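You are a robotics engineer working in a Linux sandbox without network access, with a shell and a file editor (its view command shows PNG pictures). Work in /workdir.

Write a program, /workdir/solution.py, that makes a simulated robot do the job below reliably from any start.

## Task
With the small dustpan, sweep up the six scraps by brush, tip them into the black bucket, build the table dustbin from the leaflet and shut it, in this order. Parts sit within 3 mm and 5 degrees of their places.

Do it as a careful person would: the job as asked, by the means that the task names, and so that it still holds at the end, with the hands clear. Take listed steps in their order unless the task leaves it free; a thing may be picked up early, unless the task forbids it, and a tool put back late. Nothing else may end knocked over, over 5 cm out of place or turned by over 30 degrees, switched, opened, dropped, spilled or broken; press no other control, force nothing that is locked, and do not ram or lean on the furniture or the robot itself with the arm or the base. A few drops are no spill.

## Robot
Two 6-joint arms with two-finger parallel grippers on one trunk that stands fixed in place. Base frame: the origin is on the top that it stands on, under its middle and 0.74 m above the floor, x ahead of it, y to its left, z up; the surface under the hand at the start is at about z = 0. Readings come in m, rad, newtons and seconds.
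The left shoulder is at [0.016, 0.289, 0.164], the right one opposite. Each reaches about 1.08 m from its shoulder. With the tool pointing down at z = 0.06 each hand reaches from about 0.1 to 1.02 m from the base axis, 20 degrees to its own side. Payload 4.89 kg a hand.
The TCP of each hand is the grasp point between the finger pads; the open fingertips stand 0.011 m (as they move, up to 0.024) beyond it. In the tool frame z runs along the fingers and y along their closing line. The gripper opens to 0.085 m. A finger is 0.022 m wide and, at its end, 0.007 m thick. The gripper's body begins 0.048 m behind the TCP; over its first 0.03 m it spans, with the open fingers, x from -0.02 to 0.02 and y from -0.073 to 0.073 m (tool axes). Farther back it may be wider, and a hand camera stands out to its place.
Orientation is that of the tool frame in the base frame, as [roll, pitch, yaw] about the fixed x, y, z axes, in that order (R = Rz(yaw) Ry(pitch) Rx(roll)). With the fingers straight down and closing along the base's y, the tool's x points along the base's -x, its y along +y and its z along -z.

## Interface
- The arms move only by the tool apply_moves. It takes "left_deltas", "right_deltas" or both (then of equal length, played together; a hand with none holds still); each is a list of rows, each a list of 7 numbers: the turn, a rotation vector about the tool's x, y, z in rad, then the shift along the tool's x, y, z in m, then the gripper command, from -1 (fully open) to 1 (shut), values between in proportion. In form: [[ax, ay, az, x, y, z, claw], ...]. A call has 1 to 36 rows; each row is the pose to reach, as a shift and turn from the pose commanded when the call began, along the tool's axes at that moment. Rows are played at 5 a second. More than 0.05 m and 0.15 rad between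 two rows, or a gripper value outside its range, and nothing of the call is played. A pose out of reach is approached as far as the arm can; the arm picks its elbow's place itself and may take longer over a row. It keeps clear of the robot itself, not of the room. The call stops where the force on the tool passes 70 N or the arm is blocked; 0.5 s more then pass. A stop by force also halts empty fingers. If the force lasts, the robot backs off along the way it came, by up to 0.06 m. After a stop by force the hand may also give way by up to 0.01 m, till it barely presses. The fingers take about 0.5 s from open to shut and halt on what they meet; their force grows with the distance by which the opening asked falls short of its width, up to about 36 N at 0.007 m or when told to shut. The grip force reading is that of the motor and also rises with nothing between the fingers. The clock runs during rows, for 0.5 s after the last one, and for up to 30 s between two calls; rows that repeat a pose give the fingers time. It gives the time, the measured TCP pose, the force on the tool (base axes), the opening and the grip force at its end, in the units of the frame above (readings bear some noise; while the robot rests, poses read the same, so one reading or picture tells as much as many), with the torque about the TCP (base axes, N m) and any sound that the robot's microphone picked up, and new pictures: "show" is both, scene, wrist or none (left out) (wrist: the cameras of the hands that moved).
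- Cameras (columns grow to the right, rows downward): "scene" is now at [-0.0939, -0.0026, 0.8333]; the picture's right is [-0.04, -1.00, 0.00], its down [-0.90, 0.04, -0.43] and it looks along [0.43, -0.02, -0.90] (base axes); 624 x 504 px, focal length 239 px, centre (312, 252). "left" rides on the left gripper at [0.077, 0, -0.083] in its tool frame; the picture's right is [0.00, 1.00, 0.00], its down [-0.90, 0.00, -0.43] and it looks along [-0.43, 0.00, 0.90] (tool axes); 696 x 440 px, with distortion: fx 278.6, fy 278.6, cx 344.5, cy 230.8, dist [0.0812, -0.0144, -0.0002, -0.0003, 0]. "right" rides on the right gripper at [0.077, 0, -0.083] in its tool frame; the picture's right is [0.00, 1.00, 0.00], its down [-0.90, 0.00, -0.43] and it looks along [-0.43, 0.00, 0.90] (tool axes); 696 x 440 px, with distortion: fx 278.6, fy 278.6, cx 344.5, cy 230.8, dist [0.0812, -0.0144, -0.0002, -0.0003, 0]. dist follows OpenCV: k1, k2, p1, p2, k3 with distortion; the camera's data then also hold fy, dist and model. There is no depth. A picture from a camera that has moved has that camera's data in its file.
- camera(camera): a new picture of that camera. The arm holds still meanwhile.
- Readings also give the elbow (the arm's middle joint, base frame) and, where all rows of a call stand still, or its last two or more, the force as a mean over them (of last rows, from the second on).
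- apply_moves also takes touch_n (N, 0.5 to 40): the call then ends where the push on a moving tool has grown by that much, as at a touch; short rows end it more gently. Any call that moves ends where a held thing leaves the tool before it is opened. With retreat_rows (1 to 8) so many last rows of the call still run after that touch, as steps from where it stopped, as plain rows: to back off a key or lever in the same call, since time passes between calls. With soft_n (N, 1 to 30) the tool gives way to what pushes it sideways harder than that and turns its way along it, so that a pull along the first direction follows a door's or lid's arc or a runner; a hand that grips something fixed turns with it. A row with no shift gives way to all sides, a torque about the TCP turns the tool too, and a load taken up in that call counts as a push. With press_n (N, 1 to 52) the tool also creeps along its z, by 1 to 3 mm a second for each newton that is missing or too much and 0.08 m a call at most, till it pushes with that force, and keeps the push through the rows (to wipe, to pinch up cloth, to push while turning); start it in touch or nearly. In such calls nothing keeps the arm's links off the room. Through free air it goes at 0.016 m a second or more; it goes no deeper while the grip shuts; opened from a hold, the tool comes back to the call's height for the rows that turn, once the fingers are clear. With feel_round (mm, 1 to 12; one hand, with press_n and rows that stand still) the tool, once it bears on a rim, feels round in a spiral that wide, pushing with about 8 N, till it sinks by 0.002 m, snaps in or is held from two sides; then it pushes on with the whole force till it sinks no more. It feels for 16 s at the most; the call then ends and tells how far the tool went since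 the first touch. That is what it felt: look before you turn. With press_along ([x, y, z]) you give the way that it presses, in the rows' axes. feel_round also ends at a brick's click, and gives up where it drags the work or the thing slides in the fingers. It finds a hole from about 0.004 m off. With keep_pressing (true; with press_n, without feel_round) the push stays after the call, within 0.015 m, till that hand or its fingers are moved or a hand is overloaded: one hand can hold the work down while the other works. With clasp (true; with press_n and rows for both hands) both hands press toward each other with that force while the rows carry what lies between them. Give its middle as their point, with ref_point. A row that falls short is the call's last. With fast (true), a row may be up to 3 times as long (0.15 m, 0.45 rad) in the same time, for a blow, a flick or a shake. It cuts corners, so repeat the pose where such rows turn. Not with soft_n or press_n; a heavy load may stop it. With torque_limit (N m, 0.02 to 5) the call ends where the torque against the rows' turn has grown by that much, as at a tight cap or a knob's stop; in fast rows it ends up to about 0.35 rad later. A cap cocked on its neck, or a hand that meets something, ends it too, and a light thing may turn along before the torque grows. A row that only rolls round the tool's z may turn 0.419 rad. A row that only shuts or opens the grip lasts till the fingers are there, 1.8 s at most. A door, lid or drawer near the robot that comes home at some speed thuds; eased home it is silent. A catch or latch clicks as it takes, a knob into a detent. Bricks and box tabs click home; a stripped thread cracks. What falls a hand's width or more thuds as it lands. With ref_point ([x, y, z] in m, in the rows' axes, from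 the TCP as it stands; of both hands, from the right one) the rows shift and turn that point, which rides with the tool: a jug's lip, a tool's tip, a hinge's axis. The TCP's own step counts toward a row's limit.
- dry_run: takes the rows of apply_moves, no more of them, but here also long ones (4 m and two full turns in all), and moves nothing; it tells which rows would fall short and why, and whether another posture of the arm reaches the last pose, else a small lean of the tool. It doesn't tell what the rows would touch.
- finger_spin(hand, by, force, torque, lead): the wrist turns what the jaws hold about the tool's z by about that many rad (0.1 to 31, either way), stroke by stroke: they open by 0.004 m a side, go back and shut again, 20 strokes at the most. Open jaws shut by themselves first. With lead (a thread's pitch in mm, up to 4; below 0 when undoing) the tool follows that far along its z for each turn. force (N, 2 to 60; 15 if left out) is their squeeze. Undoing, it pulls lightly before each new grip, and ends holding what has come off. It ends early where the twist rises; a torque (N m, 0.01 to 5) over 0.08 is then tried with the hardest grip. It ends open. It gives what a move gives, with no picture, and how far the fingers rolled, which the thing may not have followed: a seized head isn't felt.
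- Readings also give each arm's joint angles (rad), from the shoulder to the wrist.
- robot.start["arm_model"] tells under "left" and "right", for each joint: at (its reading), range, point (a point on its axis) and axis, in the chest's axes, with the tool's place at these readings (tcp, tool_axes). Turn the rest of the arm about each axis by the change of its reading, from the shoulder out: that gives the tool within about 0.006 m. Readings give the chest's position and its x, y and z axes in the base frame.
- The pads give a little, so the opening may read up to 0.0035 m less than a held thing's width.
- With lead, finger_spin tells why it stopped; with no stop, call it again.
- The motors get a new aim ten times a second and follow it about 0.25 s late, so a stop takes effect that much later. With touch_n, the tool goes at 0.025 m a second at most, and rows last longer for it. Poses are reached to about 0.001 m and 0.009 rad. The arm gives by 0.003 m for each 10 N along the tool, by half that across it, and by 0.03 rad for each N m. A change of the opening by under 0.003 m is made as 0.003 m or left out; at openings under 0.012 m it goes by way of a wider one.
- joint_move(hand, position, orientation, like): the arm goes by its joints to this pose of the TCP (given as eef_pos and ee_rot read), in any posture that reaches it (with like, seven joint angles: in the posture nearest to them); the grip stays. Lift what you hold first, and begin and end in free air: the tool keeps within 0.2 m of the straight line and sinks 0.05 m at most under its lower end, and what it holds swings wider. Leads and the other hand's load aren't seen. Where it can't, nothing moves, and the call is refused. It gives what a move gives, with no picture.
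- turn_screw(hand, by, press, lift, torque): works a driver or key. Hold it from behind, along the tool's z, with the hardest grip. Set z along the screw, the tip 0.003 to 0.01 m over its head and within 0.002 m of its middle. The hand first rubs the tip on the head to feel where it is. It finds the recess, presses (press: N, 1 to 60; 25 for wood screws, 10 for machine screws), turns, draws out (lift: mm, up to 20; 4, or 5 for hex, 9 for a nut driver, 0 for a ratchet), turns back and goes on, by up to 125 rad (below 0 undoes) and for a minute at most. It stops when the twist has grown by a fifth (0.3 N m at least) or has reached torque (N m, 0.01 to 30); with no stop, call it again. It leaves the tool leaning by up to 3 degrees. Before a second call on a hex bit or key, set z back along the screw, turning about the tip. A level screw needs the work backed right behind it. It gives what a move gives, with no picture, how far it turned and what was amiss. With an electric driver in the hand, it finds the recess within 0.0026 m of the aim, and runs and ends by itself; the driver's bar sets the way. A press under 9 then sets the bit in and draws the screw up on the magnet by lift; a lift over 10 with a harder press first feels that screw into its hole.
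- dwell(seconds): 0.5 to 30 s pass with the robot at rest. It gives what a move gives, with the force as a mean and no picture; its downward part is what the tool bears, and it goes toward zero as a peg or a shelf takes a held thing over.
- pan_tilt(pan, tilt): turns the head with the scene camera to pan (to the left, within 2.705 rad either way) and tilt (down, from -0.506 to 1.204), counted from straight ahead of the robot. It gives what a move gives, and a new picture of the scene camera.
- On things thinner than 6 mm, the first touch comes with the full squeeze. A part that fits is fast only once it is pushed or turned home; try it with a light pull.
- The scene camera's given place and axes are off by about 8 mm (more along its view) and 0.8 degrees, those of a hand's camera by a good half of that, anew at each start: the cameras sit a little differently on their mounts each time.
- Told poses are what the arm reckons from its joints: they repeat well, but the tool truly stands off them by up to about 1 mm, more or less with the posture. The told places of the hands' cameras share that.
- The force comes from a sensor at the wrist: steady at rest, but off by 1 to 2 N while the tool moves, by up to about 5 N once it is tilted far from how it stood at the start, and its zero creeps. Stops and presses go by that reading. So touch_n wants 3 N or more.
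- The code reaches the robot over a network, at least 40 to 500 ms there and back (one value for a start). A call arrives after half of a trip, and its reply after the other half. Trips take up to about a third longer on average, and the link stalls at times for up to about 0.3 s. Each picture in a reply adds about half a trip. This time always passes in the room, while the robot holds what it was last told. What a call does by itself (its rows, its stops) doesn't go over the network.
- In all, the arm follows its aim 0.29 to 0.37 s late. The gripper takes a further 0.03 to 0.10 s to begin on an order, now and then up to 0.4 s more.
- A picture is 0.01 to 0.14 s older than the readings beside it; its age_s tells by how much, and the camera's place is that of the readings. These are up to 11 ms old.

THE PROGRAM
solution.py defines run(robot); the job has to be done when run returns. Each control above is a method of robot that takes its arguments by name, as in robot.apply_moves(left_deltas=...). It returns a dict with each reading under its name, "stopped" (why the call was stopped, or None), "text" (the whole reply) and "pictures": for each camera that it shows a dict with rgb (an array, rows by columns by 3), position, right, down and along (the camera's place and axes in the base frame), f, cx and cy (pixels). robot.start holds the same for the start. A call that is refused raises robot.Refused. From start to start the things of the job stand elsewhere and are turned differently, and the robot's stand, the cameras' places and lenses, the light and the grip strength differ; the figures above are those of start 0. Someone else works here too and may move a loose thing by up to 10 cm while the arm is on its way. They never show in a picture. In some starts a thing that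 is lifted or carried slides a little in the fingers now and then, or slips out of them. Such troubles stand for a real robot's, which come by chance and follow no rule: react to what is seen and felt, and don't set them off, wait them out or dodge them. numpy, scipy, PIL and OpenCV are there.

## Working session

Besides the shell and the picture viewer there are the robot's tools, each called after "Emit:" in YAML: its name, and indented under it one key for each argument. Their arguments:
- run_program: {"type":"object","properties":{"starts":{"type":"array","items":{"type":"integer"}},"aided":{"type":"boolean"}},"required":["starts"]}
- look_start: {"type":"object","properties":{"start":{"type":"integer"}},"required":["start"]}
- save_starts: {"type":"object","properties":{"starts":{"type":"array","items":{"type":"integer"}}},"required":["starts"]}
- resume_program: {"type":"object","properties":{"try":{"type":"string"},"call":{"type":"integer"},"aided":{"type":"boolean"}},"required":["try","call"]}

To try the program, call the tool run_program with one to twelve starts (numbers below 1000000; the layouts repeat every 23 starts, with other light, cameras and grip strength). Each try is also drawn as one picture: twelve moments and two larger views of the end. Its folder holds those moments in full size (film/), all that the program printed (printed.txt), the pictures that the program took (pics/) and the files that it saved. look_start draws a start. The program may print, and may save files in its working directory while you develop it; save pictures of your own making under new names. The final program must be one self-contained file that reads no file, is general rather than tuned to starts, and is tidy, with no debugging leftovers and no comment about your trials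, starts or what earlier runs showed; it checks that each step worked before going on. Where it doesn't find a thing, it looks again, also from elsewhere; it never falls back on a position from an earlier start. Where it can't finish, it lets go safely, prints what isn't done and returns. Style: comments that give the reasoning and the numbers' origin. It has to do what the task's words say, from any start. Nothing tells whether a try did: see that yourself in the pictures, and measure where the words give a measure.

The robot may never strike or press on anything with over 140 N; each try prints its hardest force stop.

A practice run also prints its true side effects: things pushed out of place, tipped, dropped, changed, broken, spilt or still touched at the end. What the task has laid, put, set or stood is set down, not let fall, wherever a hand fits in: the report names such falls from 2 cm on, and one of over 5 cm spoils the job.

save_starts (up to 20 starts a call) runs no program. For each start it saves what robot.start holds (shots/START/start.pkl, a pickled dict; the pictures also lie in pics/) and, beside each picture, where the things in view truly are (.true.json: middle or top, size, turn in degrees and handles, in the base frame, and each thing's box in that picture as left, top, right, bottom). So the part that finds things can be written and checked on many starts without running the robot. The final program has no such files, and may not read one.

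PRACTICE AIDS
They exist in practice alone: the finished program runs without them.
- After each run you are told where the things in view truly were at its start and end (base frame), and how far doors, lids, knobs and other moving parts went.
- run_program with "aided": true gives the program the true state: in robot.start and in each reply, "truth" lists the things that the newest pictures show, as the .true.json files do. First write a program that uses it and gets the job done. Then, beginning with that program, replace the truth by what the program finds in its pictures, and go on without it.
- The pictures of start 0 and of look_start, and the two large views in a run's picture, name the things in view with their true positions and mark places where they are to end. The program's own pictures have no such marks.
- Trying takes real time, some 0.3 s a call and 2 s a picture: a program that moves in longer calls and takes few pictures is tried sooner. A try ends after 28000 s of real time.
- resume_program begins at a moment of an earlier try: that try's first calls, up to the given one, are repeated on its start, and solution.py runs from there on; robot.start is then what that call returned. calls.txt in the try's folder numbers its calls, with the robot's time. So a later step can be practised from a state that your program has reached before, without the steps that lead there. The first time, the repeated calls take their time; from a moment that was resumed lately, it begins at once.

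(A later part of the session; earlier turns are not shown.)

```bash
cd /workdir && cat src/64_handler.py
```

```text
# ---------------------------------------------------------------------------------------
# Taking things up and putting them down.
# ---------------------------------------------------------------------------------------

# The poses that a thing is to go through, whether it is let go at the last one, and a cost.
Track = collections.namedtuple("Track", "poses lets_go cost")
Way = collections.namedtuple("Way", "cost hand grasp track")
BACK = 0.07          # from how far a hand comes along its fingers, and looks first
LETTING_GO = 0.007   # by how much the fingers open to let go
HOVER = 0.025        # how far over its seat's rim a thing waits while the hand looks
DETOUR = 2.0         # the cost of setting a thing down on the way, to take it anew
# Doubts about a held thing, along and about the tool's axes: as it was gripped, and after a slide.
SNUG, SLID = (0.001, 0.0005, 0.0002, 0.02, 0.02, 0.005), (0.005, 0.001, 0.005, 0.04, 0.12, 0.02)


def lowering(goal, entry=0.0, cost=0.0):
    """The track straight down to a goal, for a thing that meets its seat this far above it."""
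    return Track([shift(z=height) @ goal for height in (entry + HOVER, entry / 2 + 0.008, 0)], True, cost)


class Handler(Watcher):
    """Chooses hand and grasp for each purpose. Where none will do, it first clears away what
    is in the way, or sets the thing down elsewhere to take it anew."""

    def __init__(self, robot):
        super().__init__(robot)
        self.reserved = {}      # places that must stay free, as lists of twins of things
        self.grasp = {hand: None for hand in HANDS}
        self.gripped = {hand: None for hand in HANDS}     # the hold, as it was gripped or after its last slide
        self.origin = {hand: None for hand in HANDS}      # where a hand's load was taken from
        self.homes = {}         # where the tools stood before the robot took them

    def costs(self, hand, grasps, track, things, coming=False):
        """What it costs to hold a thing by each of these grasps along a track; infinite where
        the robot has no room. A hand that is coming is opened wider than one that lets go."""
        if not grasps:
            return np.zeros(0)
        poses, widths, openings = (np.array(column) for column in list(zip(*grasps))[:3])
        trials = [(pose, 0, widths) for pose in track.poses]
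        if track.lets_go:
            trials = [(track.poses[-1], back, openings if coming else widths + LETTING_GO)
                      for back in (0, 0.012, 0.035, BACK)] + trials
        least, alive = np.full(len(grasps), 0.005), np.arange(len(grasps))
        for pose, back, _ in trials:
            alive = alive[joints(hand, pose @ poses[alive] @ shift(z=-back))[1] > 0] if len(alive) else alive
        for pose, back, gaps in trials:
            if len(alive):
                slack = self.slack(hand, pose @ poses[alive] @ shift(z=-back), gaps[alive], things, WORK).min(1)
                least[alive] = np.minimum(least[alive], slack)
                alive = alive[slack > 0]
        tools = track.poses[-1] @ poses[alive]
        costs = np.full(len(grasps), np.inf)
        costs[alive] = (track.cost + 0.8 * lean_of(tools) ** 2 + 80 * (0.005 - least[alive])
                        + norm(tools[:, :3, 3] - SHOULDER * MIRROR[hand]) ** 2)
        return costs

    def holds(self, thing, tracks, things, coming=False):
        """For each empty hand, the grasps that suit one of the tracks."""
        found = {}
        for hand in HANDS:
            grasps = [] if self.load[hand] else grasps_of(thing.name)
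            costs = np.min([self.costs(hand, grasps, track, things, coming) for track in tracks], 0)
            found[hand] = [grasps[i] for i in np.flatnonzero(np.isfinite(costs))]
        return found

    def ways(self, thing, tracks, whim=0.0):
        """The ways to take a thing from where it is along one of the tracks, the best first.
        With a whim, chance has a say, so that a way that failed is not tried over and over."""
        ways, things = [], self.others(thing)
        for hand, grasps in self.holds(thing, [lowering(thing.pose)], things, coming=True).items():
            taking = self.costs(hand, grasps, lowering(thing.pose), things, coming=True) + [grasp.cost for grasp in grasps]
            for track in tracks if grasps else ():
                costs = taking + self.costs(hand, grasps, track, things) + whim * RANDOM.random(len(grasps))
                ways += [Way(costs[i], hand, grasps[i], track) for i in np.argsort(costs)[:3] if np.isfinite(costs[i])]
        return sorted(ways, key=lambda way: way.cost)

    def has_room(self, thing, hand, grasp, track):
        """Whether the other arm can keep out of the way while a hand takes a thing along a track."""
        load = apply(inverse(thing.pose @ grasp.pose), thing.points())
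        busy = thinned(figure(hand, np.array(track.poses) @ grasp.pose, grasp.opening, load))
        return not self.in_the_way(OTHER[hand], busy) or bool(self.parkings(OTHER[hand], busy))

    def best_way(self, thing, tracks, whim=0.0):
        """The best way for which there is room, and a route from the thing to the track; or None."""
        here = lowering(thing.pose)
        for way in self.ways(thing, tracks, whim)[:8]:
            _, hand, grasp, track = way
            if self.has_room(thing, hand, grasp, track) and self.has_room(thing, hand, grasp, here) and self.route(
                    hand, here.poses[0] @ grasp.pose, track.poses[0] @ grasp.pose, grasp.width, self.others(thing),
                    apply(inverse(thing.pose @ grasp.pose), thing.points())):
                return way
        return None

    def effort(self, thing, tracks):
        """The cost of taking a thing along one of the tracks, if need be after a detour."""
        if way := self.best_way(thing, tracks):
            return way.cost
        for hand, track in itertools.product(HANDS, tracks):
            costs = self.costs(hand, grasps_of(thing.name), track, self.others(thing))
            if np.isfinite(costs.min()) and self.has_room(thing, hand, grasps_of(thing.name)[costs.argmin()], track):
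                return 1 + DETOUR + costs.min()
        return np.inf

    @contextlib.contextmanager
    def supposing(self, moved=(), gone=()):
        """For planning: some things stand at other poses for the time being, and some are gone."""
        things, poses = self.things, [(thing, thing.pose.copy()) for thing, _ in moved]
        self.things = self.others(*gone)
        try:
            for thing, pose in moved:
                thing.put(pose)
            yield
        finally:
            self.things = things
            for thing, pose in poses:
                thing.put(pose)

    def blockers(self, thing, test):
        """The fewest loose things that have to go for a test to succeed; none, if that would not help."""
        found = sorted((other for other in self.others(thing) if other.loose), key=lambda other: -other.shape.radius)
        for other in [None] + found:
            fewer = [blocker for blocker in found if blocker is not other]
            with self.supposing(gone=fewer):
                if test():
                    found = fewer
                elif other is None:
                    return []
        return found

    def free_places(self, thing, rests=None, near=None, count=8):
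        """Poses, the best first, in which a thing would stand well clear of the others and of the
        places kept free: so many for each of its rests and eight headings."""
        cell, near = 0.01, thing.middle() if near is None else near
        spots = np.moveaxis(np.mgrid[-0.1:0.8:cell, -0.75:0.75:cell, 0:1][..., 0], 0, -1)
        room = np.minimum(-outside(*(np.abs(apply(inverse(self.table.pose), spots)[..., :2]) - (0.38, 0.62)).transpose(2, 0, 1)),
                          from_feet(spots) - 0.06)
        for other in self.in_sight(thing) + [twin for twins in self.reserved.values() for twin in twins]:
            # A hand needs more room beside a tall thing.
            room = np.minimum(room, other.room(spots) - 0.2 * min(other.shape.high[2], 0.15))
        # Close to an arm's base, only the other arm can reach a thing.
        remote = norm(spots - near) + 3 * np.maximum(0.2 - from_feet(spots), 0)
        places, reach = [], math.ceil(thing.shape.radius / cell) + 1
        for rest, eighth in itertools.product(rests or [self.attitude(thing)], range(-3, 5)):
            turned = turn(z=yaw_of(thing.pose @ inverse(rest)) + eighth * math.pi / 4) @ rest
            outline = np.rint(apply(turned, thing.shape.skin)[:, 1::-1] / cell).astype("i4") + reach
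            covered = cv2.fillConvexPoly(np.zeros((2 * reach + 1,) * 2, "u1"), cv2.convexHull(outline), 1)
            spare = ndimage.minimum_filter(room, footprint=covered, mode="constant")
            cost = np.where(spare > 0.008, remote + 8 * np.maximum(0.05 - spare, 0) + 0.01 * abs(eighth), np.inf)
            for _ in range(count):
                best = np.unravel_index(cost.argmin(), cost.shape)
                if np.isfinite(cost[best]):
                    places.append((cost[best], shift(*spots[best]) @ turned))
                    cost[norm(spots - spots[best]) < 0.07] = np.inf
        return [pose for _, pose in sorted(places, key=lambda place: place[0])]

    def attitude(self, thing):
        """The thing's attitude of rest that is nearest to how it lies or hangs."""
        return max(KINDS[thing.name].rests, key=lambda rest: rest[2, :3] @ thing.pose[2, :3])

    def stage(self, thing, tracks, starts, ends):
        """Where to set a thing down with one of the first grasps, to take it along the tracks with one
        of the second. Failing that, places where a clip at least lies more as it is needed."""
        things, found = self.others(thing), []
        for pose in self.free_places(thing, KINDS[thing.name].rests, near=np.array([0.33, 0.3 * thing.middle()[1], 0]), count=5):
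            track = lowering(pose)
            putting = min(self.costs(hand, starts[hand], track, things).min(initial=np.inf) for hand in HANDS)
            if np.isfinite(putting):
                taking = min(self.costs(hand, ends[hand], track, things, True).min(initial=np.inf) for hand in HANDS)
                found.append((putting + taking + norm(pose[:2, 3] - thing.pose[:2, 3]), putting + tilt_of(pose), pose))
            if sum(np.isfinite(entry[0]) for entry in found) >= 16:
                break
        stages = []
        for cost, _, pose in sorted(found, key=lambda entry: entry[0]):
            with self.supposing([(thing, pose)]):
                if np.isfinite(cost) and len(stages) < 4 and self.best_way(thing, tracks):
                    stages.append(lowering(pose, cost=cost))
        return stages or [lowering(pose, cost=cost) for _, cost, pose in sorted(found, key=lambda entry: entry[1])[:4]
                          if tilt_of(pose) < tilt_of(thing.pose) - 0.3]

    def take(self, thing, tracks, whim=0.0, depth=0):
        """Picks a thing up in a way that suits one of the tracks, and returns that way."""
        for _ in range(5):
            self.catch_up()
            if thing.name in TENONS and thing not in self.inspected:
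                self.inspect(thing)
            if way := self.best_way(thing, tracks, whim):
                self.pick(thing, way)
                return way
            if depth > 2:
                break
            here, things = [lowering(thing.pose)], self.others(thing)
            starts, ends = self.holds(thing, here, things, coming=True), self.holds(thing, tracks, things)
            if any(starts.values()) and any(ends.values()) and (stages := self.stage(thing, tracks, starts, ends)):
                self.bring(thing, stages, depth=3)
                continue
            blockers = self.blockers(thing, lambda: self.best_way(thing, tracks))
            if not any(starts.values()):
                blockers = blockers or self.blockers(thing, lambda: any(self.holds(thing, here, self.others(thing), True).values()))
            if not blockers:
                break
            self.reserved[thing] = [thing.twin(track.poses[-1]) for track in here + tracks[:1]]
            try:
                for blocker in blockers:
                    self.put_aside(blocker, depth + 1)
            finally:
                del self.reserved[thing]
        raise NoWay(f"no hand can take the {thing.name} as it is needed")

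    def pick(self, thing, way):
        """Looks at the thing from just before it, and then grips and lifts it."""
        hand, grasp = way.hand, way.grasp
        self.travel(hand, thing.pose @ grasp.pose @ shift(z=-BACK), then=[thing.pose @ grasp.pose])
        self.grip(hand, grasp.opening)
        for _ in range(3):
            before = thing.pose.copy()
            if not self.follow_up(thing, [self.look(hand)], ON_TABLE):
                self.lose(thing)
                raise Trouble(f"the {thing.name} is not where it was")
            tool = thing.pose @ grasp.pose
            if self.slack(hand, line(tool @ shift(z=-BACK), tool, 0.01), grasp.opening, self.others(thing), WORK).min() < -0.003:
                raise Trouble(f"the {thing.name} lies too near another thing for this grasp")
            if apart(before @ grasp.pose, tool)[0] < 0.003 and apart(before, thing.pose)[1] < 0.05:
                break
            self.glide(hand, tool @ shift(z=-BACK))
        self.glide(hand, tool @ shift(z=-0.04))
        touched = self.feel(hand, tool)
        if touched and apart(self.pose(hand), tool)[0] > 0.002:
            self.give_up_grip(hand, thing, grasp, "the fingers met something on their way to")
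        # The pads give, so that the opening reads up to 3.5 mm less than the width.
        if not max(grasp.width - 0.0045, grasp.width / 3) < self.grip(hand, 0) < grasp.width + 0.003:
            self.give_up_grip(hand, thing, grasp, "the fingers did not close as they should on")
        # Closing centres the thing between the pads; across that it stays where it was.
        offset = (inverse(self.pose(hand)) @ tool)[:3, 3] * (1, 0, 1)
        if thing.name in ("pan", "brush") and thing not in self.homes:
            self.homes[thing] = thing.pose.copy()
            self.reserved[thing.name] = [thing.twin()]
        self.load[hand], self.hold[hand] = thing, shift(*offset) @ inverse(grasp.pose)
        self.grasp[hand], self.gripped[hand], self.origin[hand] = grasp, self.hold[hand], thing.pose.copy()
        self.glide(hand, shift(z=0.025) @ self.pose(hand), 0.15)
        self.check_load(hand, self.look(hand))

    def give_up_grip(self, hand, thing, grasp, reason):
        self.grip(hand, grasp.opening)
        self.glide(hand, self.pose(hand) @ shift(z=-BACK), 0.2)
        self.lose(thing)
        raise Trouble(f"{reason} the {thing.name}")

    def gripping(self, hand):
        return self.gap(hand) > max(self.grasp[hand].width - 0.0045, self.grasp[hand].width / 3)

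    def check_load(self, hand, view):
        """Sees how a held thing sits. One picture tells the distance of a small thing only to some 2 mm,
        so each look starts anew from the hold as it was gripped, whose depth is known from the table.
        That the thing has slid is believed only if it suits the picture clearly better."""
        thing, tool = self.load[hand], view.fingers[0].pose
        if not self.gripping(hand):
            raise Trouble(f"the {thing.name} has slipped out of the fingers")
        fits = []
        for doubt in (SNUG, SLID):
            thing.put(tool @ self.gripped[hand])
            share, _ = fit(thing, [view], self.in_sight(), doubt, tool @ shift(z=tip_reach(self.gap(hand)) - 0.006))
            fits.append((share, inverse(tool) @ thing.pose))
        snug, slid = fits
        share, hold = slid if slid[0] > snug[0] + 0.14 else snug
        if share >= THERE:
            self.hold[hand] = hold
        thing.put(tool @ self.hold[hand])
        if share < THERE:
            raise Trouble(f"the {thing.name} is not seen in the fingers as it was gripped")
        if hold is slid[1]:
            self.gripped[hand] = hold

    def aim(self, hand, track, base, guide):
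        """Holds the thing over a track on a base, by pictures that show both. Returns the track as it
        lies now, and the motion from the base's axis to that of the guide, which may be off-centre."""
        thing, poses, aside = self.load[hand], np.array(track.poses), np.eye(4)
        for _ in range(3):
            view = self.look(hand)
            self.check_load(hand, view)
            if base:
                before = base.pose.copy()
                if not self.follow_up(base, [view], ON_BIN, least=SURE) and not self.follow_up(base, [view], ON_TABLE):
                    self.lose(base)
                    raise Trouble("the bin is not where it was")
                poses = base.pose @ inverse(before) @ poses
            if guide:
                self.follow_up(guide, [view], (0.001, 0.001, 0, 0, 0, 0.015))
                aside = flat(*guide.pose[:2, 3], wrap(yaw_of(guide.pose) - yaw_of(base.pose), math.pi)) @ shift(*-base.pose[:2, 3])
            distance, angle = apart(thing.pose, aside @ poses[0])
            if distance < 0.003 and angle < 0.04:
                break
            self.glide(hand, aside @ poses[0] @ inverse(self.hold[hand]))
        return track._replace(poses=poses), aside

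    def put(self, hand, track, base=None, guide=None):
        """Lowers the held thing along a track and lets go. With a base, the track is one on it, and
        the guide is a loose part of the base over which the thing has to go first."""
        thing = self.load[hand]
        self.travel(hand, track.poses[0] @ inverse(self.hold[hand]), then=[track.poses[-1] @ inverse(self.hold[hand])])
        # After a miss it is tried a little aside: first along the tool's x, where a picture errs most.
        for x, y in np.array([(0, 0), (1.3, 0), (-1.3, 0), (0, 1.3), (0, -1.3)]) * MM:
            track, aside = self.aim(hand, track, base, guide)
            rim, goal = shift(z=-HOVER) @ track.poses[0], track.poses[-1]
            beside = shift(*apply(turn(z=yaw_of(self.pose(hand) @ DOWN)), (x, y, 0)))
            way = [shift(z=0.006) @ aside @ rim] + [shift(z=-0.004) @ aside @ rim, shift(z=-0.006) @ rim] * bool(guide)
            tools = beside @ np.array(way + [shift(z=-0.004) @ goal]) @ inverse(self.hold[hand])
            self.glide(hand, tools[0], 0.2)
            if base:      # a second, short move takes out what the first one missed
                self.glide(hand, tools[0], 0.2)
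            for tool in tools[1:]:
                if self.feel(hand, tool, 0.002):
                    break
            seated = goal[2, 3] + (min(0.004, (rim - goal)[2, 3] - 0.002) if base else 0.006)
            if seated < thing.pose[2, 3] < rim[2, 3] - 0.002:      # it has glanced off the rim
                self.feel(hand, tools[-1], 0.002)
            if thing.pose[2, 3] < seated:
                self.let_go(hand, goal)
                return
            self.glide(hand, shift(z=track.poses[0][2, 3] - thing.pose[2, 3]) @ self.pose(hand), 0.2)
        raise Trouble(f"the {thing.name} does not go down into its place")

    def let_go(self, hand, goal):
        thing, self.load[hand] = self.load[hand], None
        # Fingers that bear on something would drag it as they open.
        self.play(hand, [shift(z=0.0005) @ self.pose(hand)])
        self.grip(hand, self.grasp[hand].width + LETTING_GO)
        self.follow(hand, np.array([self.pose(hand) @ shift(z=-back) for back in (0.015, BACK)]), 0.25)
        thing.put(goal)

    def bring(self, thing, tracks, depth=0):
        """Takes a thing to a place on the table, and sees that it stands there."""
        def once(whim):
            way = self.take(thing, tracks, whim, depth)
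            self.put(way.hand, way.track)
            if not self.follow_up(thing, [self.look(way.hand)], ON_TABLE):
                self.lose(thing)
                raise Trouble(f"the {thing.name} did not stay where it was put")
        self.persist(once)

    def put_aside(self, thing, depth=0):
        places = [pose for pose in self.free_places(thing, count=6) if apart(pose, thing.pose)[0] > 0.05]
        if not places:
            raise NoWay(f"there is no free place for the {thing.name}")
        self.bring(thing, [lowering(pose, cost=i / 40) for i, pose in enumerate(places[:32])], depth)

    def persist(self, step, tries=5):
        """Repeats a step until it works, emptying the hands in between."""
        for attempt in range(tries):
            try:
                return step(0.25 * attempt)
            except Trouble as trouble:
                print(f"Trouble: {trouble}.")
                self.empty_hands()
                if attempt == tries - 1 or isinstance(trouble, NoWay) and attempt > 0:
                    raise

    def empty_hands(self):
        """Sets down what the hands hold; what they have lost is to be looked for."""
        for hand in HANDS:
            thing = self.load[hand]
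            if thing and self.gripping(hand):
                self.set_down(hand)
            if thing:
                self.load[hand] = None
                thing.put(flat(*thing.middle()[:2], yaw_of(thing.pose)) @ self.attitude(thing))
                self.lose(thing)

    def set_down(self, hand):
        """Lowers the held thing onto the table, if it can be where it was taken from."""
        thing, grasp = self.load[hand], self.grasp[hand]._replace(pose=inverse(self.hold[hand]))
        things, origin = self.others(thing), self.origin[hand]
        on_table = apply(origin, thing.shape.skin)[:, 2].min() < 0.003
        for pose in [origin] * int(on_table) + self.free_places(thing, count=20):
            track = lowering(pose)
            if np.isfinite(self.costs(hand, [grasp], track, things)[0]):
                with contextlib.suppress(NoWay):
                    self.travel(hand, track.poses[0] @ grasp.pose, then=[pose @ grasp.pose])
                    self.feel(hand, shift(z=-0.01) @ pose @ grasp.pose, 0.002)
                    return self.let_go(hand, pose)
        raise Stuck(f"there is no place to set the {thing.name} down")

    def put_back(self, tool):
        """Returns a tool to where it stood, if need be by way of another grasp."""
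        tracks = [lowering(self.homes[tool] @ turn(z=yaw), cost=abs(yaw)) for yaw in (0, -0.2, 0.2)]
        for hand in HANDS:
            if self.load[hand] is tool:
                if np.isfinite(self.costs(hand, [self.grasp[hand]], tracks[0], self.others(tool))[0]):
                    self.put(hand, tracks[0])
                    if not self.follow_up(tool, [self.look(hand)], ON_TABLE):
                        self.lose(tool)
                self.empty_hands()
        if tool in self.missing or not self.at_home(tool):
            self.bring(tool, tracks)

    def stow(self, tool):
        """A tool that cannot go back to its place just now can still do so at the end."""
        try:
            self.put_back(tool)
        except Trouble as trouble:
            print(f"Trouble: {trouble}.")
            self.empty_hands()

    def at_home(self, tool):
        """The task allows 5 cm and 30 degrees; half of that counts here."""
        return same_place(tool.name, tool.pose, self.homes[tool], 0.025, 15 * DEG)

    def tidy_up(self):
        for tool in self.homes:
            if not self.at_home(tool):
                self.put_back(tool)

    def stand_clear(self):
        """Ends with empty hands, well away from the work."""
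        with contextlib.suppress(Trouble, Stuck):
            self.empty_hands()
        for hand in HANDS:
            with contextlib.suppress(Trouble):
                self.travel(hand, WAITING[hand])
```

```bash
cd /workdir && cat src/80_build.py src/62_watcher.py
```

```text
# ---------------------------------------------------------------------------------------
# Building, in the order of the leaflet. Seats are poses in the plinth's frame, whose -y is
# the bin's front; the heights are those at which the parts come to rest.
# ---------------------------------------------------------------------------------------

FLOOR, LEDGE, SHELL_TOP, COLLAR_FOOT, CLIP_FOOT = 0.012, 0.046, 0.150, 0.140, 0.145
UNCLICKED = 0.001      # how much higher a part rests before it has clicked
COLLAR_TOP = COLLAR_FOOT + 0.03
# The spots on which the two hands press for each click. A part clicks only under a straight
# push, and the clips sit outside the bin's foot, so that the other hand must hold it down.
PRESS = {"shell": [[(side * 0.0635, 0, SHELL_TOP + UNCLICKED) for side in (-1, 1)],
                   [(0, side * 0.0535, SHELL_TOP + UNCLICKED) for side in (-1, 1)]],
         "collar": [[(side * 0.0595, 0, COLLAR_TOP + UNCLICKED) for side in (-1, 1)]],
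         "hook": [[(-0.081, 0, CLIP_FOOT + 0.023), (0.0595, 0, COLLAR_TOP)]],
         "comb": [[(0.081, 0, CLIP_FOOT + 0.023), (-0.0595, 0, COLLAR_TOP)]],
         "label": [[(side * 0.003, -0.074, CLIP_FOOT + 0.023), (side * 0.0595, 0.005, COLLAR_TOP)] for side in (-1, 1)]}
PUSHES = (5, 10, 15, 20, 25, 30)      # N a hand; the task gives 6 to 30 N for push fits


def finished_bin(site):
    """The outside of the finished bin, with its lid open, at this pose of the plinth."""
    collar, lid = Thing("collar", COLLAR, site @ shift(z=COLLAR_FOOT)), open_lid()
    lid.move(collar.pose)
    return [Thing("shell", SHELL, site @ shift(z=FLOOR)), collar, lid] + [
        Thing(name, KINDS[name].shape, site @ shift(z=CLIP_FOOT) @ frame) for name, frame in TENONS.items()]


def lid_strokes(site):
    """Tool paths on which the front edge of the shut fingertips leads the lid down, 95 mm from
    its hinge. They begin behind the open lid and end on the shut one."""
    hinge = site @ shift(z=COLLAR_FOOT) @ HINGE
    spots = [apply(turn(x=-angle), (0, -0.095, 0.001)) + (0, 0.011, 0) for angle in np.linspace(108, 0, 19) * DEG]
    return [np.array([hinge @ shift(*spot) @ turn(y=lean) @ turn(z=side * math.pi / 2) @ DOWN @ shift(z=-tip_reach(0)) for spot in spots])
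            for lean in np.array([0, -15, 15]) * DEG for side in (-1, 1)]


class Builder(Sweeper):
    """Builds the bin and shuts it."""

    def press_poses(self, name, site, things):
        """Poses in which the shut fingertips of both hands bear on a part's spots, or None. The hands
        lean apart by the same angle, so that their pushes cancel but for the downward part."""
        best = (np.inf, None)
        for spots, order, lean in itertools.product(PRESS[name], (1, -1), np.array([12, 18, 25]) * DEG):
            spots, options = apply(site, spots)[::order], []
            for hand, spot, away in zip(HANDS, spots, spots - spots[::-1]):
                leaning = flat(*spot[:2], math.atan2(away[1], away[0]), spot[2]) @ turn(y=lean) @ DOWN
                poses = np.array([leaning @ turn(z=roll) @ shift(z=-tip_reach(0)) for roll in np.arange(4) * math.pi / 2])
                free = np.min([self.slack(hand, poses @ shift(z=-back), 0, things, WORK).min(1) for back in (0.008, 0.04)], 0) > 0
                # Shut, the fingertips are 22 by 14 mm; they bear best with their long side across the lean.
                options.append([(0.3 * (i % 2 == 0) + 0.05 * abs(joints(hand, poses)[0][i, 5]), poses[i], figure(hand, poses[i:i + 1], 0)[0])
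                                for i in np.flatnonzero(free)])
            for left, right in itertools.product(*options):
                gap = ball_gaps(left[2], right[2])
                cost = left[0] + right[0] + 2 * lean + 20 * max(0.07 - gap, 0)
                if gap > ARMS_APART + 0.003 and cost < best[0]:
                    best = (cost, {"left": left[1], "right": right[1]})
        return best[1]

    def lid_stroke(self, site, things):
        """A hand and its path for shutting the lid, or None."""
        for path, hand in itertools.product(lid_strokes(site), HANDS):
            poses = np.concatenate([[shift(z=0.04) @ path[0]], path[:-1], [shift(z=0.05) @ path[-1]]])
            if self.slack(hand, poses, 0, [thing for thing in things if thing.name != "lid"], WORK).min() > 0:
                return hand, path
        return None

    def choose_site(self):
        """A pose for the plinth at which both hands can work on the bin, and the loose things that
        lie too near it. Best is the middle of the table, with the bin's front toward the robot."""
        plinth = self.named("plinth")
        outline = np.mgrid[-0.065:0.066:0.01, -0.055:0.056:0.01, 0:1].T.reshape(-1, 3)
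        sites = [(-0.8, plinth.pose @ turn(z=flip)) for flip in FLIPS] + [
            (0, flat(x, y, yaw * DEG)) for x in np.arange(0.2, 0.39, 0.02) for y in np.arange(-0.12, 0.13, 0.02) for yaw in (-90, -70, -110)]
        ranked = []
        for cost, site in sites:
            # The parts that go on after the shell must still be within reach beside it.
            near = [thing for thing in self.in_sight(plinth) if thing.room(apply(site, outline)).min()
                    < (0.05 if thing.name in TENONS else 0.008 if thing.name in ("roll", "pod", "lid") else 0.025)]
            near = [thing for thing in near if thing.name != "lid"]
            # The shoulders swing 0.22 m round the arms' columns, at the height of the bin.
            between = all(norm(site[:2, 3] - (SHOULDER * MIRROR[hand])[:2]) > 0.35 for hand in HANDS)
            if between and all(thing.loose for thing in near):
                cost += 4 * norm(site[:2, 3] - (0.29, 0)) + 0.8 * wrap(yaw_of(site) + math.pi / 2) ** 2
                ranked.append((cost + sum(0.6 + 3 * thing.shape.radius for thing in near), site, near))
        for _, site, near in sorted(ranked, key=lambda entry: entry[0])[:60]:
            fixed = [thing for thing in self.things if not thing.loose and thing.name != "lid"]
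            whole = finished_bin(site)
            if self.lid_stroke(site, fixed + whole) and all(
                    self.press_poses(name, site, fixed + (whole[:1] if name == "shell" else whole)) for name in PRESS):
                return site, near
        raise NoWay("there is no place at which both hands can build the bin")

    def lay_plinth(self):
        self.catch_up()
        plinth = self.named("plinth")
        site, near = self.choose_site()
        self.reserved["bin"] = [Thing("site", Shape([Prism(200, 180, 0, 150)]), site)]
        for thing in near:
            self.put_aside(thing)
        if not same_place("plinth", plinth.pose, site, 0.005, 0.1):
            self.bring(plinth, [lowering(site @ turn(z=flip)) for flip in FLIPS])
        plinth.pose = min((plinth.pose @ turn(z=flip) for flip in FLIPS), key=lambda pose: apart(pose, site)[1])
        plinth.loose = False

    def seat(self, thing, seats, entry, shorts=(0,), play=0.003, guide=None):
        """Puts a part on the bin, at any of its seats, and sees that it lies there. It meets its seat
        at the entry height; where the fingers have no room it is let go one of the shorts above it."""
        plinth = self.named("plinth")

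        def once(whim):
            tracks = [lowering(plinth.pose @ shift(z=short) @ seat, entry - short, 100 * short) for seat in seats for short in shorts]
            way = self.take(thing, tracks, whim)
            seat = seats[[track is way.track for track in tracks].index(True) // len(shorts)]
            self.heard = ""
            self.put(way.hand, way.track, plinth, guide and self.named(guide))
            thing.put(plinth.pose @ seat)
            if not self.sits(thing, seat, [self.look(way.hand)], 0.0015, play) and not self.sits(
                    thing, seat, self.look_at(thing.middle(), 0.2, 3), 0.005, play):
                raise Trouble(f"the {thing.name} does not sit in its place")
            if thing.name in PRESS:
                thing.put(plinth.pose @ seat)

        self.persist(once)
        plinth.riders.append(thing)
        thing.loose = False

    def sits(self, thing, seat, views, doubt, play):
        """Whether the pictures show a part within the play (and the task's 5 degrees) of its seat."""
        plinth, tilt = self.named("plinth"), min(doubt / thing.shape.radius, 0.15)
        self.missing = [other for other in self.missing if other is not thing]
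        self.follow_up(plinth, views, ON_BIN)
        if not self.follow_up(thing, views, (doubt, doubt, doubt if len(views) > 1 else 0.0002, tilt, tilt, tilt)):
            self.lose(thing)
            return False
        return same_place(thing.name, thing.pose, plinth.pose @ seat, play, 5 * DEG)

    def press(self, name):
        """Presses on a part's spots with both hands, harder step by step, until it clicks."""
        poses = self.press_poses(name, self.named("plinth").pose, self.things)
        if not poses:
            raise NoWay(f"the hands have no room to press the {name}")
        first, second = RANDOM.permutation(HANDS)
        for hand in (first, second):
            self.grip(hand, 0)
            self.travel(hand, poses[hand] @ shift(z=-0.04), then=[poses[hand]], other_stays=hand == second)
        for hand in HANDS:
            self.feel(hand, poses[hand] @ shift(z=-0.005), force=3)
        try:
            for push in PUSHES:
                self.send({hand: np.tile(np.eye(4), (8, 1, 1)) for hand in HANDS}, press_n=push)
                if "snap" in self.heard:
                    break
        finally:
            # Both let go together, or the one that stayed might tip the bin.
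            self.send({hand: np.array([shift(z=-back) for back in (0.004, 0.012, 0.025, 0.045)]) for hand in HANDS})

    def click(self, thing):
        def once(_):
            if "snap" not in self.heard:
                self.press(thing.name)
            if "snap" not in self.heard:
                self.follow_up(self.named("plinth"), self.look_at(thing.middle(), 0.25), ON_TABLE)
                raise Trouble(f"the {thing.name} does not click")
        self.persist(once, 3)
        thing.move(shift(z=-UNCLICKED))
        if "pop" in self.heard and thing.name != "shell":
            # A joint below has come apart; a push on the collar shuts both that there are.
            self.heard = ""
            self.press("collar")

    def lay_rolls(self):
        rolls = sorted((thing for thing in self.things if thing.name == "roll"), key=lambda roll: roll.middle()[1])
        places = sorted((-POCKET * MM, POCKET * MM), key=lambda x: apply(self.named("plinth").pose, (x, 0, 0))[1])
        for roll, x in zip(rolls, places):
            self.seat(roll, [flat(x, 0, flip, FLOOR + 0.0125) @ turn(y=rolled) @ shift(z=-0.0125)
                             for flip in FLIPS for rolled in np.array([0, -30, 30]) * DEG], 0.01, (0, 0.004))

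    def lay_pod(self):
        self.seat(self.named("pod"), [flat(0, 0, yaw, FLOOR) for yaw in np.arange(0, 360, 30) * DEG], 0.01)

    def fit_shell(self):
        self.seat(self.named("shell"), [flat(0, 0, flip, FLOOR + UNCLICKED) for flip in FLIPS], 0.01)
        self.click(self.named("shell"))

    def hang_bucket(self):
        # The bucket can slide 3 mm in the shell, but hoop and collar go over it only if it is near the middle.
        self.seat(self.named("bucket"), [flat(0, 0, flip, LEDGE) for flip in FLIPS], SHELL_TOP - LEDGE, play=0.002)

    def lay_hoop(self):
        # The inner finger would meet the bucket's rim, 2 mm below the hoop's top, before the hoop is down.
        self.seat(self.named("hoop"), [flat(0, 0, flip, SHELL_TOP) for flip in FLIPS], 0.01, (0.0075, 0.0085), guide="bucket")

    def fit_collar(self):
        self.seat(self.named("collar"), [shift(z=COLLAR_FOOT + UNCLICKED)], 0.021, guide="hoop")
        self.click(self.named("collar"))

    def fit_clip(self, name):
        self.seat(self.named(name), [shift(z=CLIP_FOOT + UNCLICKED) @ TENONS[name]], 0.015, (0.0015, 0.004))
        self.click(self.named(name))

    def shut_lid(self, whim):
        plinth, lid = self.named("plinth"), self.named("lid")
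        self.follow_up(plinth, self.look_at(lid.pose[:3, 3], 0.28, 1), (0.003, 0.003, 0.001, 0, 0, 0.03))
        stroke = self.lid_stroke(plinth.pose, self.things)
        if not stroke:
            raise NoWay("no hand has room to shut the lid")
        hand, path = stroke
        self.grip(hand, 0)
        self.travel(hand, shift(z=0.04) @ path[0], then=path)
        self.feel(hand, path[0])
        self.play(hand, lines(path[:-1], 0.005), touch_n=10)
        self.feel(hand, shift(z=-0.003) @ path[-1], 0.002, 4 + 8 * whim)
        self.glide(hand, shift(z=0.06) @ self.pose(hand))
        # Of all its angles, the lid is taken to stand at the one that suits the pictures best.
        hinge = self.named("collar").pose @ HINGE
        lid.put(hinge)
        views, fits = self.look_at(lid.middle(), 0.25, 2, (50,)), []
        for angle in np.arange(0, 100, 8) * DEG:
            lid.put(hinge @ turn(x=-angle))
            fits.append((fit(lid, views, self.in_sight(), (0.001, 0.001, 0.001, 0.05, 0, 0), hinge)[0], lid.pose.copy()))
        lid.put(max(fits, key=lambda entry: entry[0])[1])
        if apart(lid.pose, hinge)[1] > 4 * DEG:
            raise Trouble("the lid still stands open")


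# ---------------------------------------------------------------------------------------
# Looking.
# ---------------------------------------------------------------------------------------

# The first pictures: the camera's place, its heading and its lean from straight down (degrees).
# The hands stay above the 0.27 m of the leaflet, and the arms' low shoulders swing little.
SURVEY = {"right": [(0.30, -0.36, 0.42, 0, 10), (0.36, -0.10, 0.40, 0, 45), (0.36, -0.20, 0.42, 80, 20),
                    (0.42, -0.08, 0.42, 160, 15), (0.30, 0.05, 0.40, -80, 20), (0.22, -0.12, 0.36, 0, 5)],
          "left": [(0.32, 0.24, 0.42, 0, 10), (0.36, 0.10, 0.40, 0, 45), (0.36, 0.20, 0.42, -80, 20),
                   (0.42, 0.12, 0.42, -160, 15), (0.32, 0.14, 0.42, 80, 25), (0.22, 0.08, 0.40, 0, 5)]}
WHOLE_TABLE = ((0.3, 0), (1.1, 1.8), 0.003)
# Shares of a thing's edges met in a picture: a right pose has 0.4 to 0.9, a wrong one up to
# 0.35 after a search, and about 0.1 where the thing is gone.
SURE, FOUND, THERE, GONE = 0.45, 0.38, 0.28, 0.14
ON_TABLE = (0.004, 0.004, 0, 0, 0, 0.07)      # the doubt about a thing that was seen from afar
ON_BIN = (0.002, 0.002, 0.001, 0, 0, 0.02)    # and about the bin: the arms differ by that much


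def camera_pose(picture):
    pose = shift(*picture["position"])
    pose[:3, :3] = Rotation.from_matrix(np.column_stack([picture[axis] for axis in ("right", "down", "along")])).as_matrix()
    return pose


class Watcher(Mover):
    """Finds the things with the hands' cameras, and notices when one is no longer in its place."""

    def __init__(self, robot):
        super().__init__(robot)
        self.mount = {hand: inverse(self.pose(hand)) @ camera_pose(robot.start["pictures"][hand]) for hand in HANDS}
        self.mount_error = {hand: np.eye(4) for hand in HANDS}
        self.table = None
        self.missing = []      # things that have to be looked for before they are touched
        self.inspected = []    # clips of which it is known which way up they lie

    def lose(self, thing):
        if thing not in self.missing:
            self.missing.append(thing)
        if thing in self.inspected:
            self.inspected.remove(thing)

    def named(self, name):
        return next(thing for thing in self.things if thing.name == name)

    def in_sight(self, *without):
        """The things that may hide others."""
        return self.others(self.table, *without)

    def camera_at(self, hand, x, y, z, heading, lean):
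        """The tool pose that puts its camera at a place, leaning from straight down toward the heading."""
        return flat(x, y, heading, z) @ turn(y=-lean) @ DOWN @ turn(z=math.pi / 2) @ inverse(self.mount[hand])

    def look(self, hand):
        picture = self.robot.camera(camera=hand)["pictures"][hand]
        told = camera_pose(picture)
        fingers = Thing("fingers", gripper_shape(self.gap(hand)), told @ inverse(self.mount[hand]))
        body = np.concatenate([MAST, self.balls(hand)[0, :WRIST_BALLS.start], self.balls(OTHER[hand])[0, :LOAD_BALLS.start]])
        view = View(picture, told @ self.mount_error[hand], fingers, body)
        if not self.load[hand]:
            self.review(view)
        return view

    def review(self, view):
        """Notes the loose things, or the bin, that a picture should show well and does not."""
        for thing in self.others(*self.load.values(), *self.missing):
            if (thing.loose or thing.name == "plinth") and norm(thing.middle() - view.camera[:3, 3]) < 0.4:
                pose = thing.pose.copy()
                share, count = fit(thing, [view], self.in_sight(), ON_TABLE, rounds=1)
                thing.put(pose)
                if share < GONE and count > 0.2 * max(len(part.shape.points) for part in thing.group()):
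                    self.lose(thing)

    def follow_up(self, thing, views, doubt, frame=None, least=THERE):
        """Corrects a thing's pose by new pictures. Returns whether they show it near where it was."""
        pose = thing.pose.copy()
        if fit(thing, views, self.in_sight(), doubt, frame)[0] >= least:
            return True
        thing.put(pose)
        return False

    def look_at(self, point, distance, count=2, leans=(20, 35, 50)):
        """Pictures of a point, taken by the empty hands from sides as different as can be."""
        options = []
        for hand in HANDS:
            if not self.load[hand]:
                sides = list(itertools.product(np.arange(0, 360, 20) * DEG, np.array(leans) * DEG, distance + np.array([0, 0.07, 0.15])))
                rays = np.array([(math.cos(h) * math.sin(t), math.sin(h) * math.sin(t), -math.cos(t)) for h, t, _ in sides])
                eyes = point - np.array(sides)[:, 2:] * rays
                poses = np.array([self.camera_at(hand, *eye, *side[:2]) for eye, side in zip(eyes, sides)])
                for i in np.flatnonzero(self.slack(hand, poses, FULL_GAP, self.others(*self.load.values()), TRANSIT).min(1) > 0):
                    sight = np.array([(*(point + part * (eyes[i] - point)), 0.01) for part in np.linspace(0.3, 1, 6)], "f4")
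                    own = np.concatenate([MAST, figure(hand, poses[i:i + 1], FULL_GAP)[0, :WRIST_BALLS.start]])
                    blocked = hidden(sight[:1, :3] * 0.5 + point * 0.5, eyes[i], self.in_sight(*self.load.values()))[0]
                    cost = 4 * sides[i][2] + 0.8 * norm(eyes[i] - SHOULDER * MIRROR[hand]) + 2 * blocked
                    if not shaded(point[None], eyes[i], own + (0, 0, 0, 0.02))[0]:
                        options.append((cost, hand, poses[i], rays[i], sight))
        views, taken, last = [], [], None
        for _ in range(count + 8):
            if len(views) == count or not options:
                break
            costs = [cost + 0.15 * apart(pose, self.pose(hand))[1] + 0.3 * (last == OTHER[hand])
                     - 1.5 * min([norm(ray - other) for other in taken], default=0) for cost, hand, pose, ray, _ in options]
            _, hand, pose, ray, sight = options.pop(int(np.argmin(costs)))
            try:
                self.travel(hand, pose, sight=sight)
            except NoWay:
                options = [option for option in options if option[1] != hand or apart(option[2], pose)[0] > 0.1]
                continue
            taken.append(ray)
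            self.grip(hand, FULL_GAP)
            views.append(self.look(hand))
            last = hand
        return views

    def scan(self):
        """Pictures that cover the whole table."""
        spots = apply(self.table.pose, [(x, y, 0) for y in (-0.48, -0.2, 0.1, 0.42) for x in (-0.15, 0.15)])
        return [view for spot in spots for view in self.look_at(spot, 0.38, 1, (10, 25, 40))]

    def survey(self):
        """Calibrates the cameras and finds all things. Until then, the back of the table counts as taken."""
        self.things = [Thing("unseen", Shape([Prism(400, 1600, 0, 270, x=760)]), np.eye(4))]
        for hand in HANDS:
            self.glide(hand, raised(self.pose(hand), 0.34), 1.0)
        for hand in HANDS:
            self.travel(hand, WAITING[hand], other_stays=True)
        views = []
        for hand, places in SURVEY.items():
            own = []
            for x, y, z, heading, lean in places:
                self.travel(hand, self.camera_at(hand, x, y, z, heading * DEG, lean * DEG), other_stays=True)
                own.append(self.look(hand))
            self.travel(hand, WAITING[hand], other_stays=True)
            self.mount_error[hand] = mount_error(own)
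            for view in own:
                view.camera = view.camera @ self.mount_error[hand]
            views += own
        self.take_stock(Chart(views, *WHOLE_TABLE))
        return views

    def take_stock(self, chart):
        self.table = Thing("table", TABLE, chart.places(TABLE, np.eye(4), np.arange(-6, 6.1, 0.5) * DEG, 1)[0][1])
        leaflet = Thing("leaflet", LEAFLET, chart.places(LEAFLET, np.eye(4), np.arange(-15, 16) * DEG, 1)[0][1])
        self.things = [self.table, leaflet]
        for name, kind in KINDS.items():
            for _ in range(2 if name == "roll" else 1):
                thing = Thing(name, kind.shape, shift(z=-1))
                if name == "collar":
                    thing.riders.append(open_lid())
                    thing.riders[0].move(thing.pose)
                if locate(thing, chart, self.in_sight()) < SURE:
                    self.missing.append(thing)
                self.things += thing.group()

    def find(self, thing):
        """Looks for a thing round its last known place and, failing that, all over the table."""
        for wide in (False, True, True):
            if wide:
                locate(thing, Chart(self.scan(), *WHOLE_TABLE), self.in_sight(thing))
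            spot, pose = thing.middle() * (1, 1, 0), thing.pose.copy()
            views = self.look_at(spot + 0.02 * UP, 0.3, 3, (15, 30, 45))
            if views and locate(thing, Chart(views, spot[:2], 0.45, 0.003), self.in_sight(thing)) >= FOUND:
                self.missing = [other for other in self.missing if other is not thing]
                return
            thing.put(pose)
        raise Trouble(f"the {thing.name} is nowhere to be seen")

    def inspect(self, thing):
        """Which way up a clip lies shows only from near by and from several sides."""
        views = self.look_at(thing.middle(), 0.17, 3, (35, 50))
        pose = thing.pose.copy()
        if not views or locate(thing, Chart(views, thing.middle()[:2], 0.16, 0.002), self.in_sight(thing)) < FOUND:
            thing.put(pose)
            self.lose(thing)
            raise Trouble(f"the {thing.name} is not where it was")
        self.inspected.append(thing)

    def catch_up(self):
        """Finds again whatever has gone from its place."""
        for thing in list(self.missing):
            self.find(thing)
```

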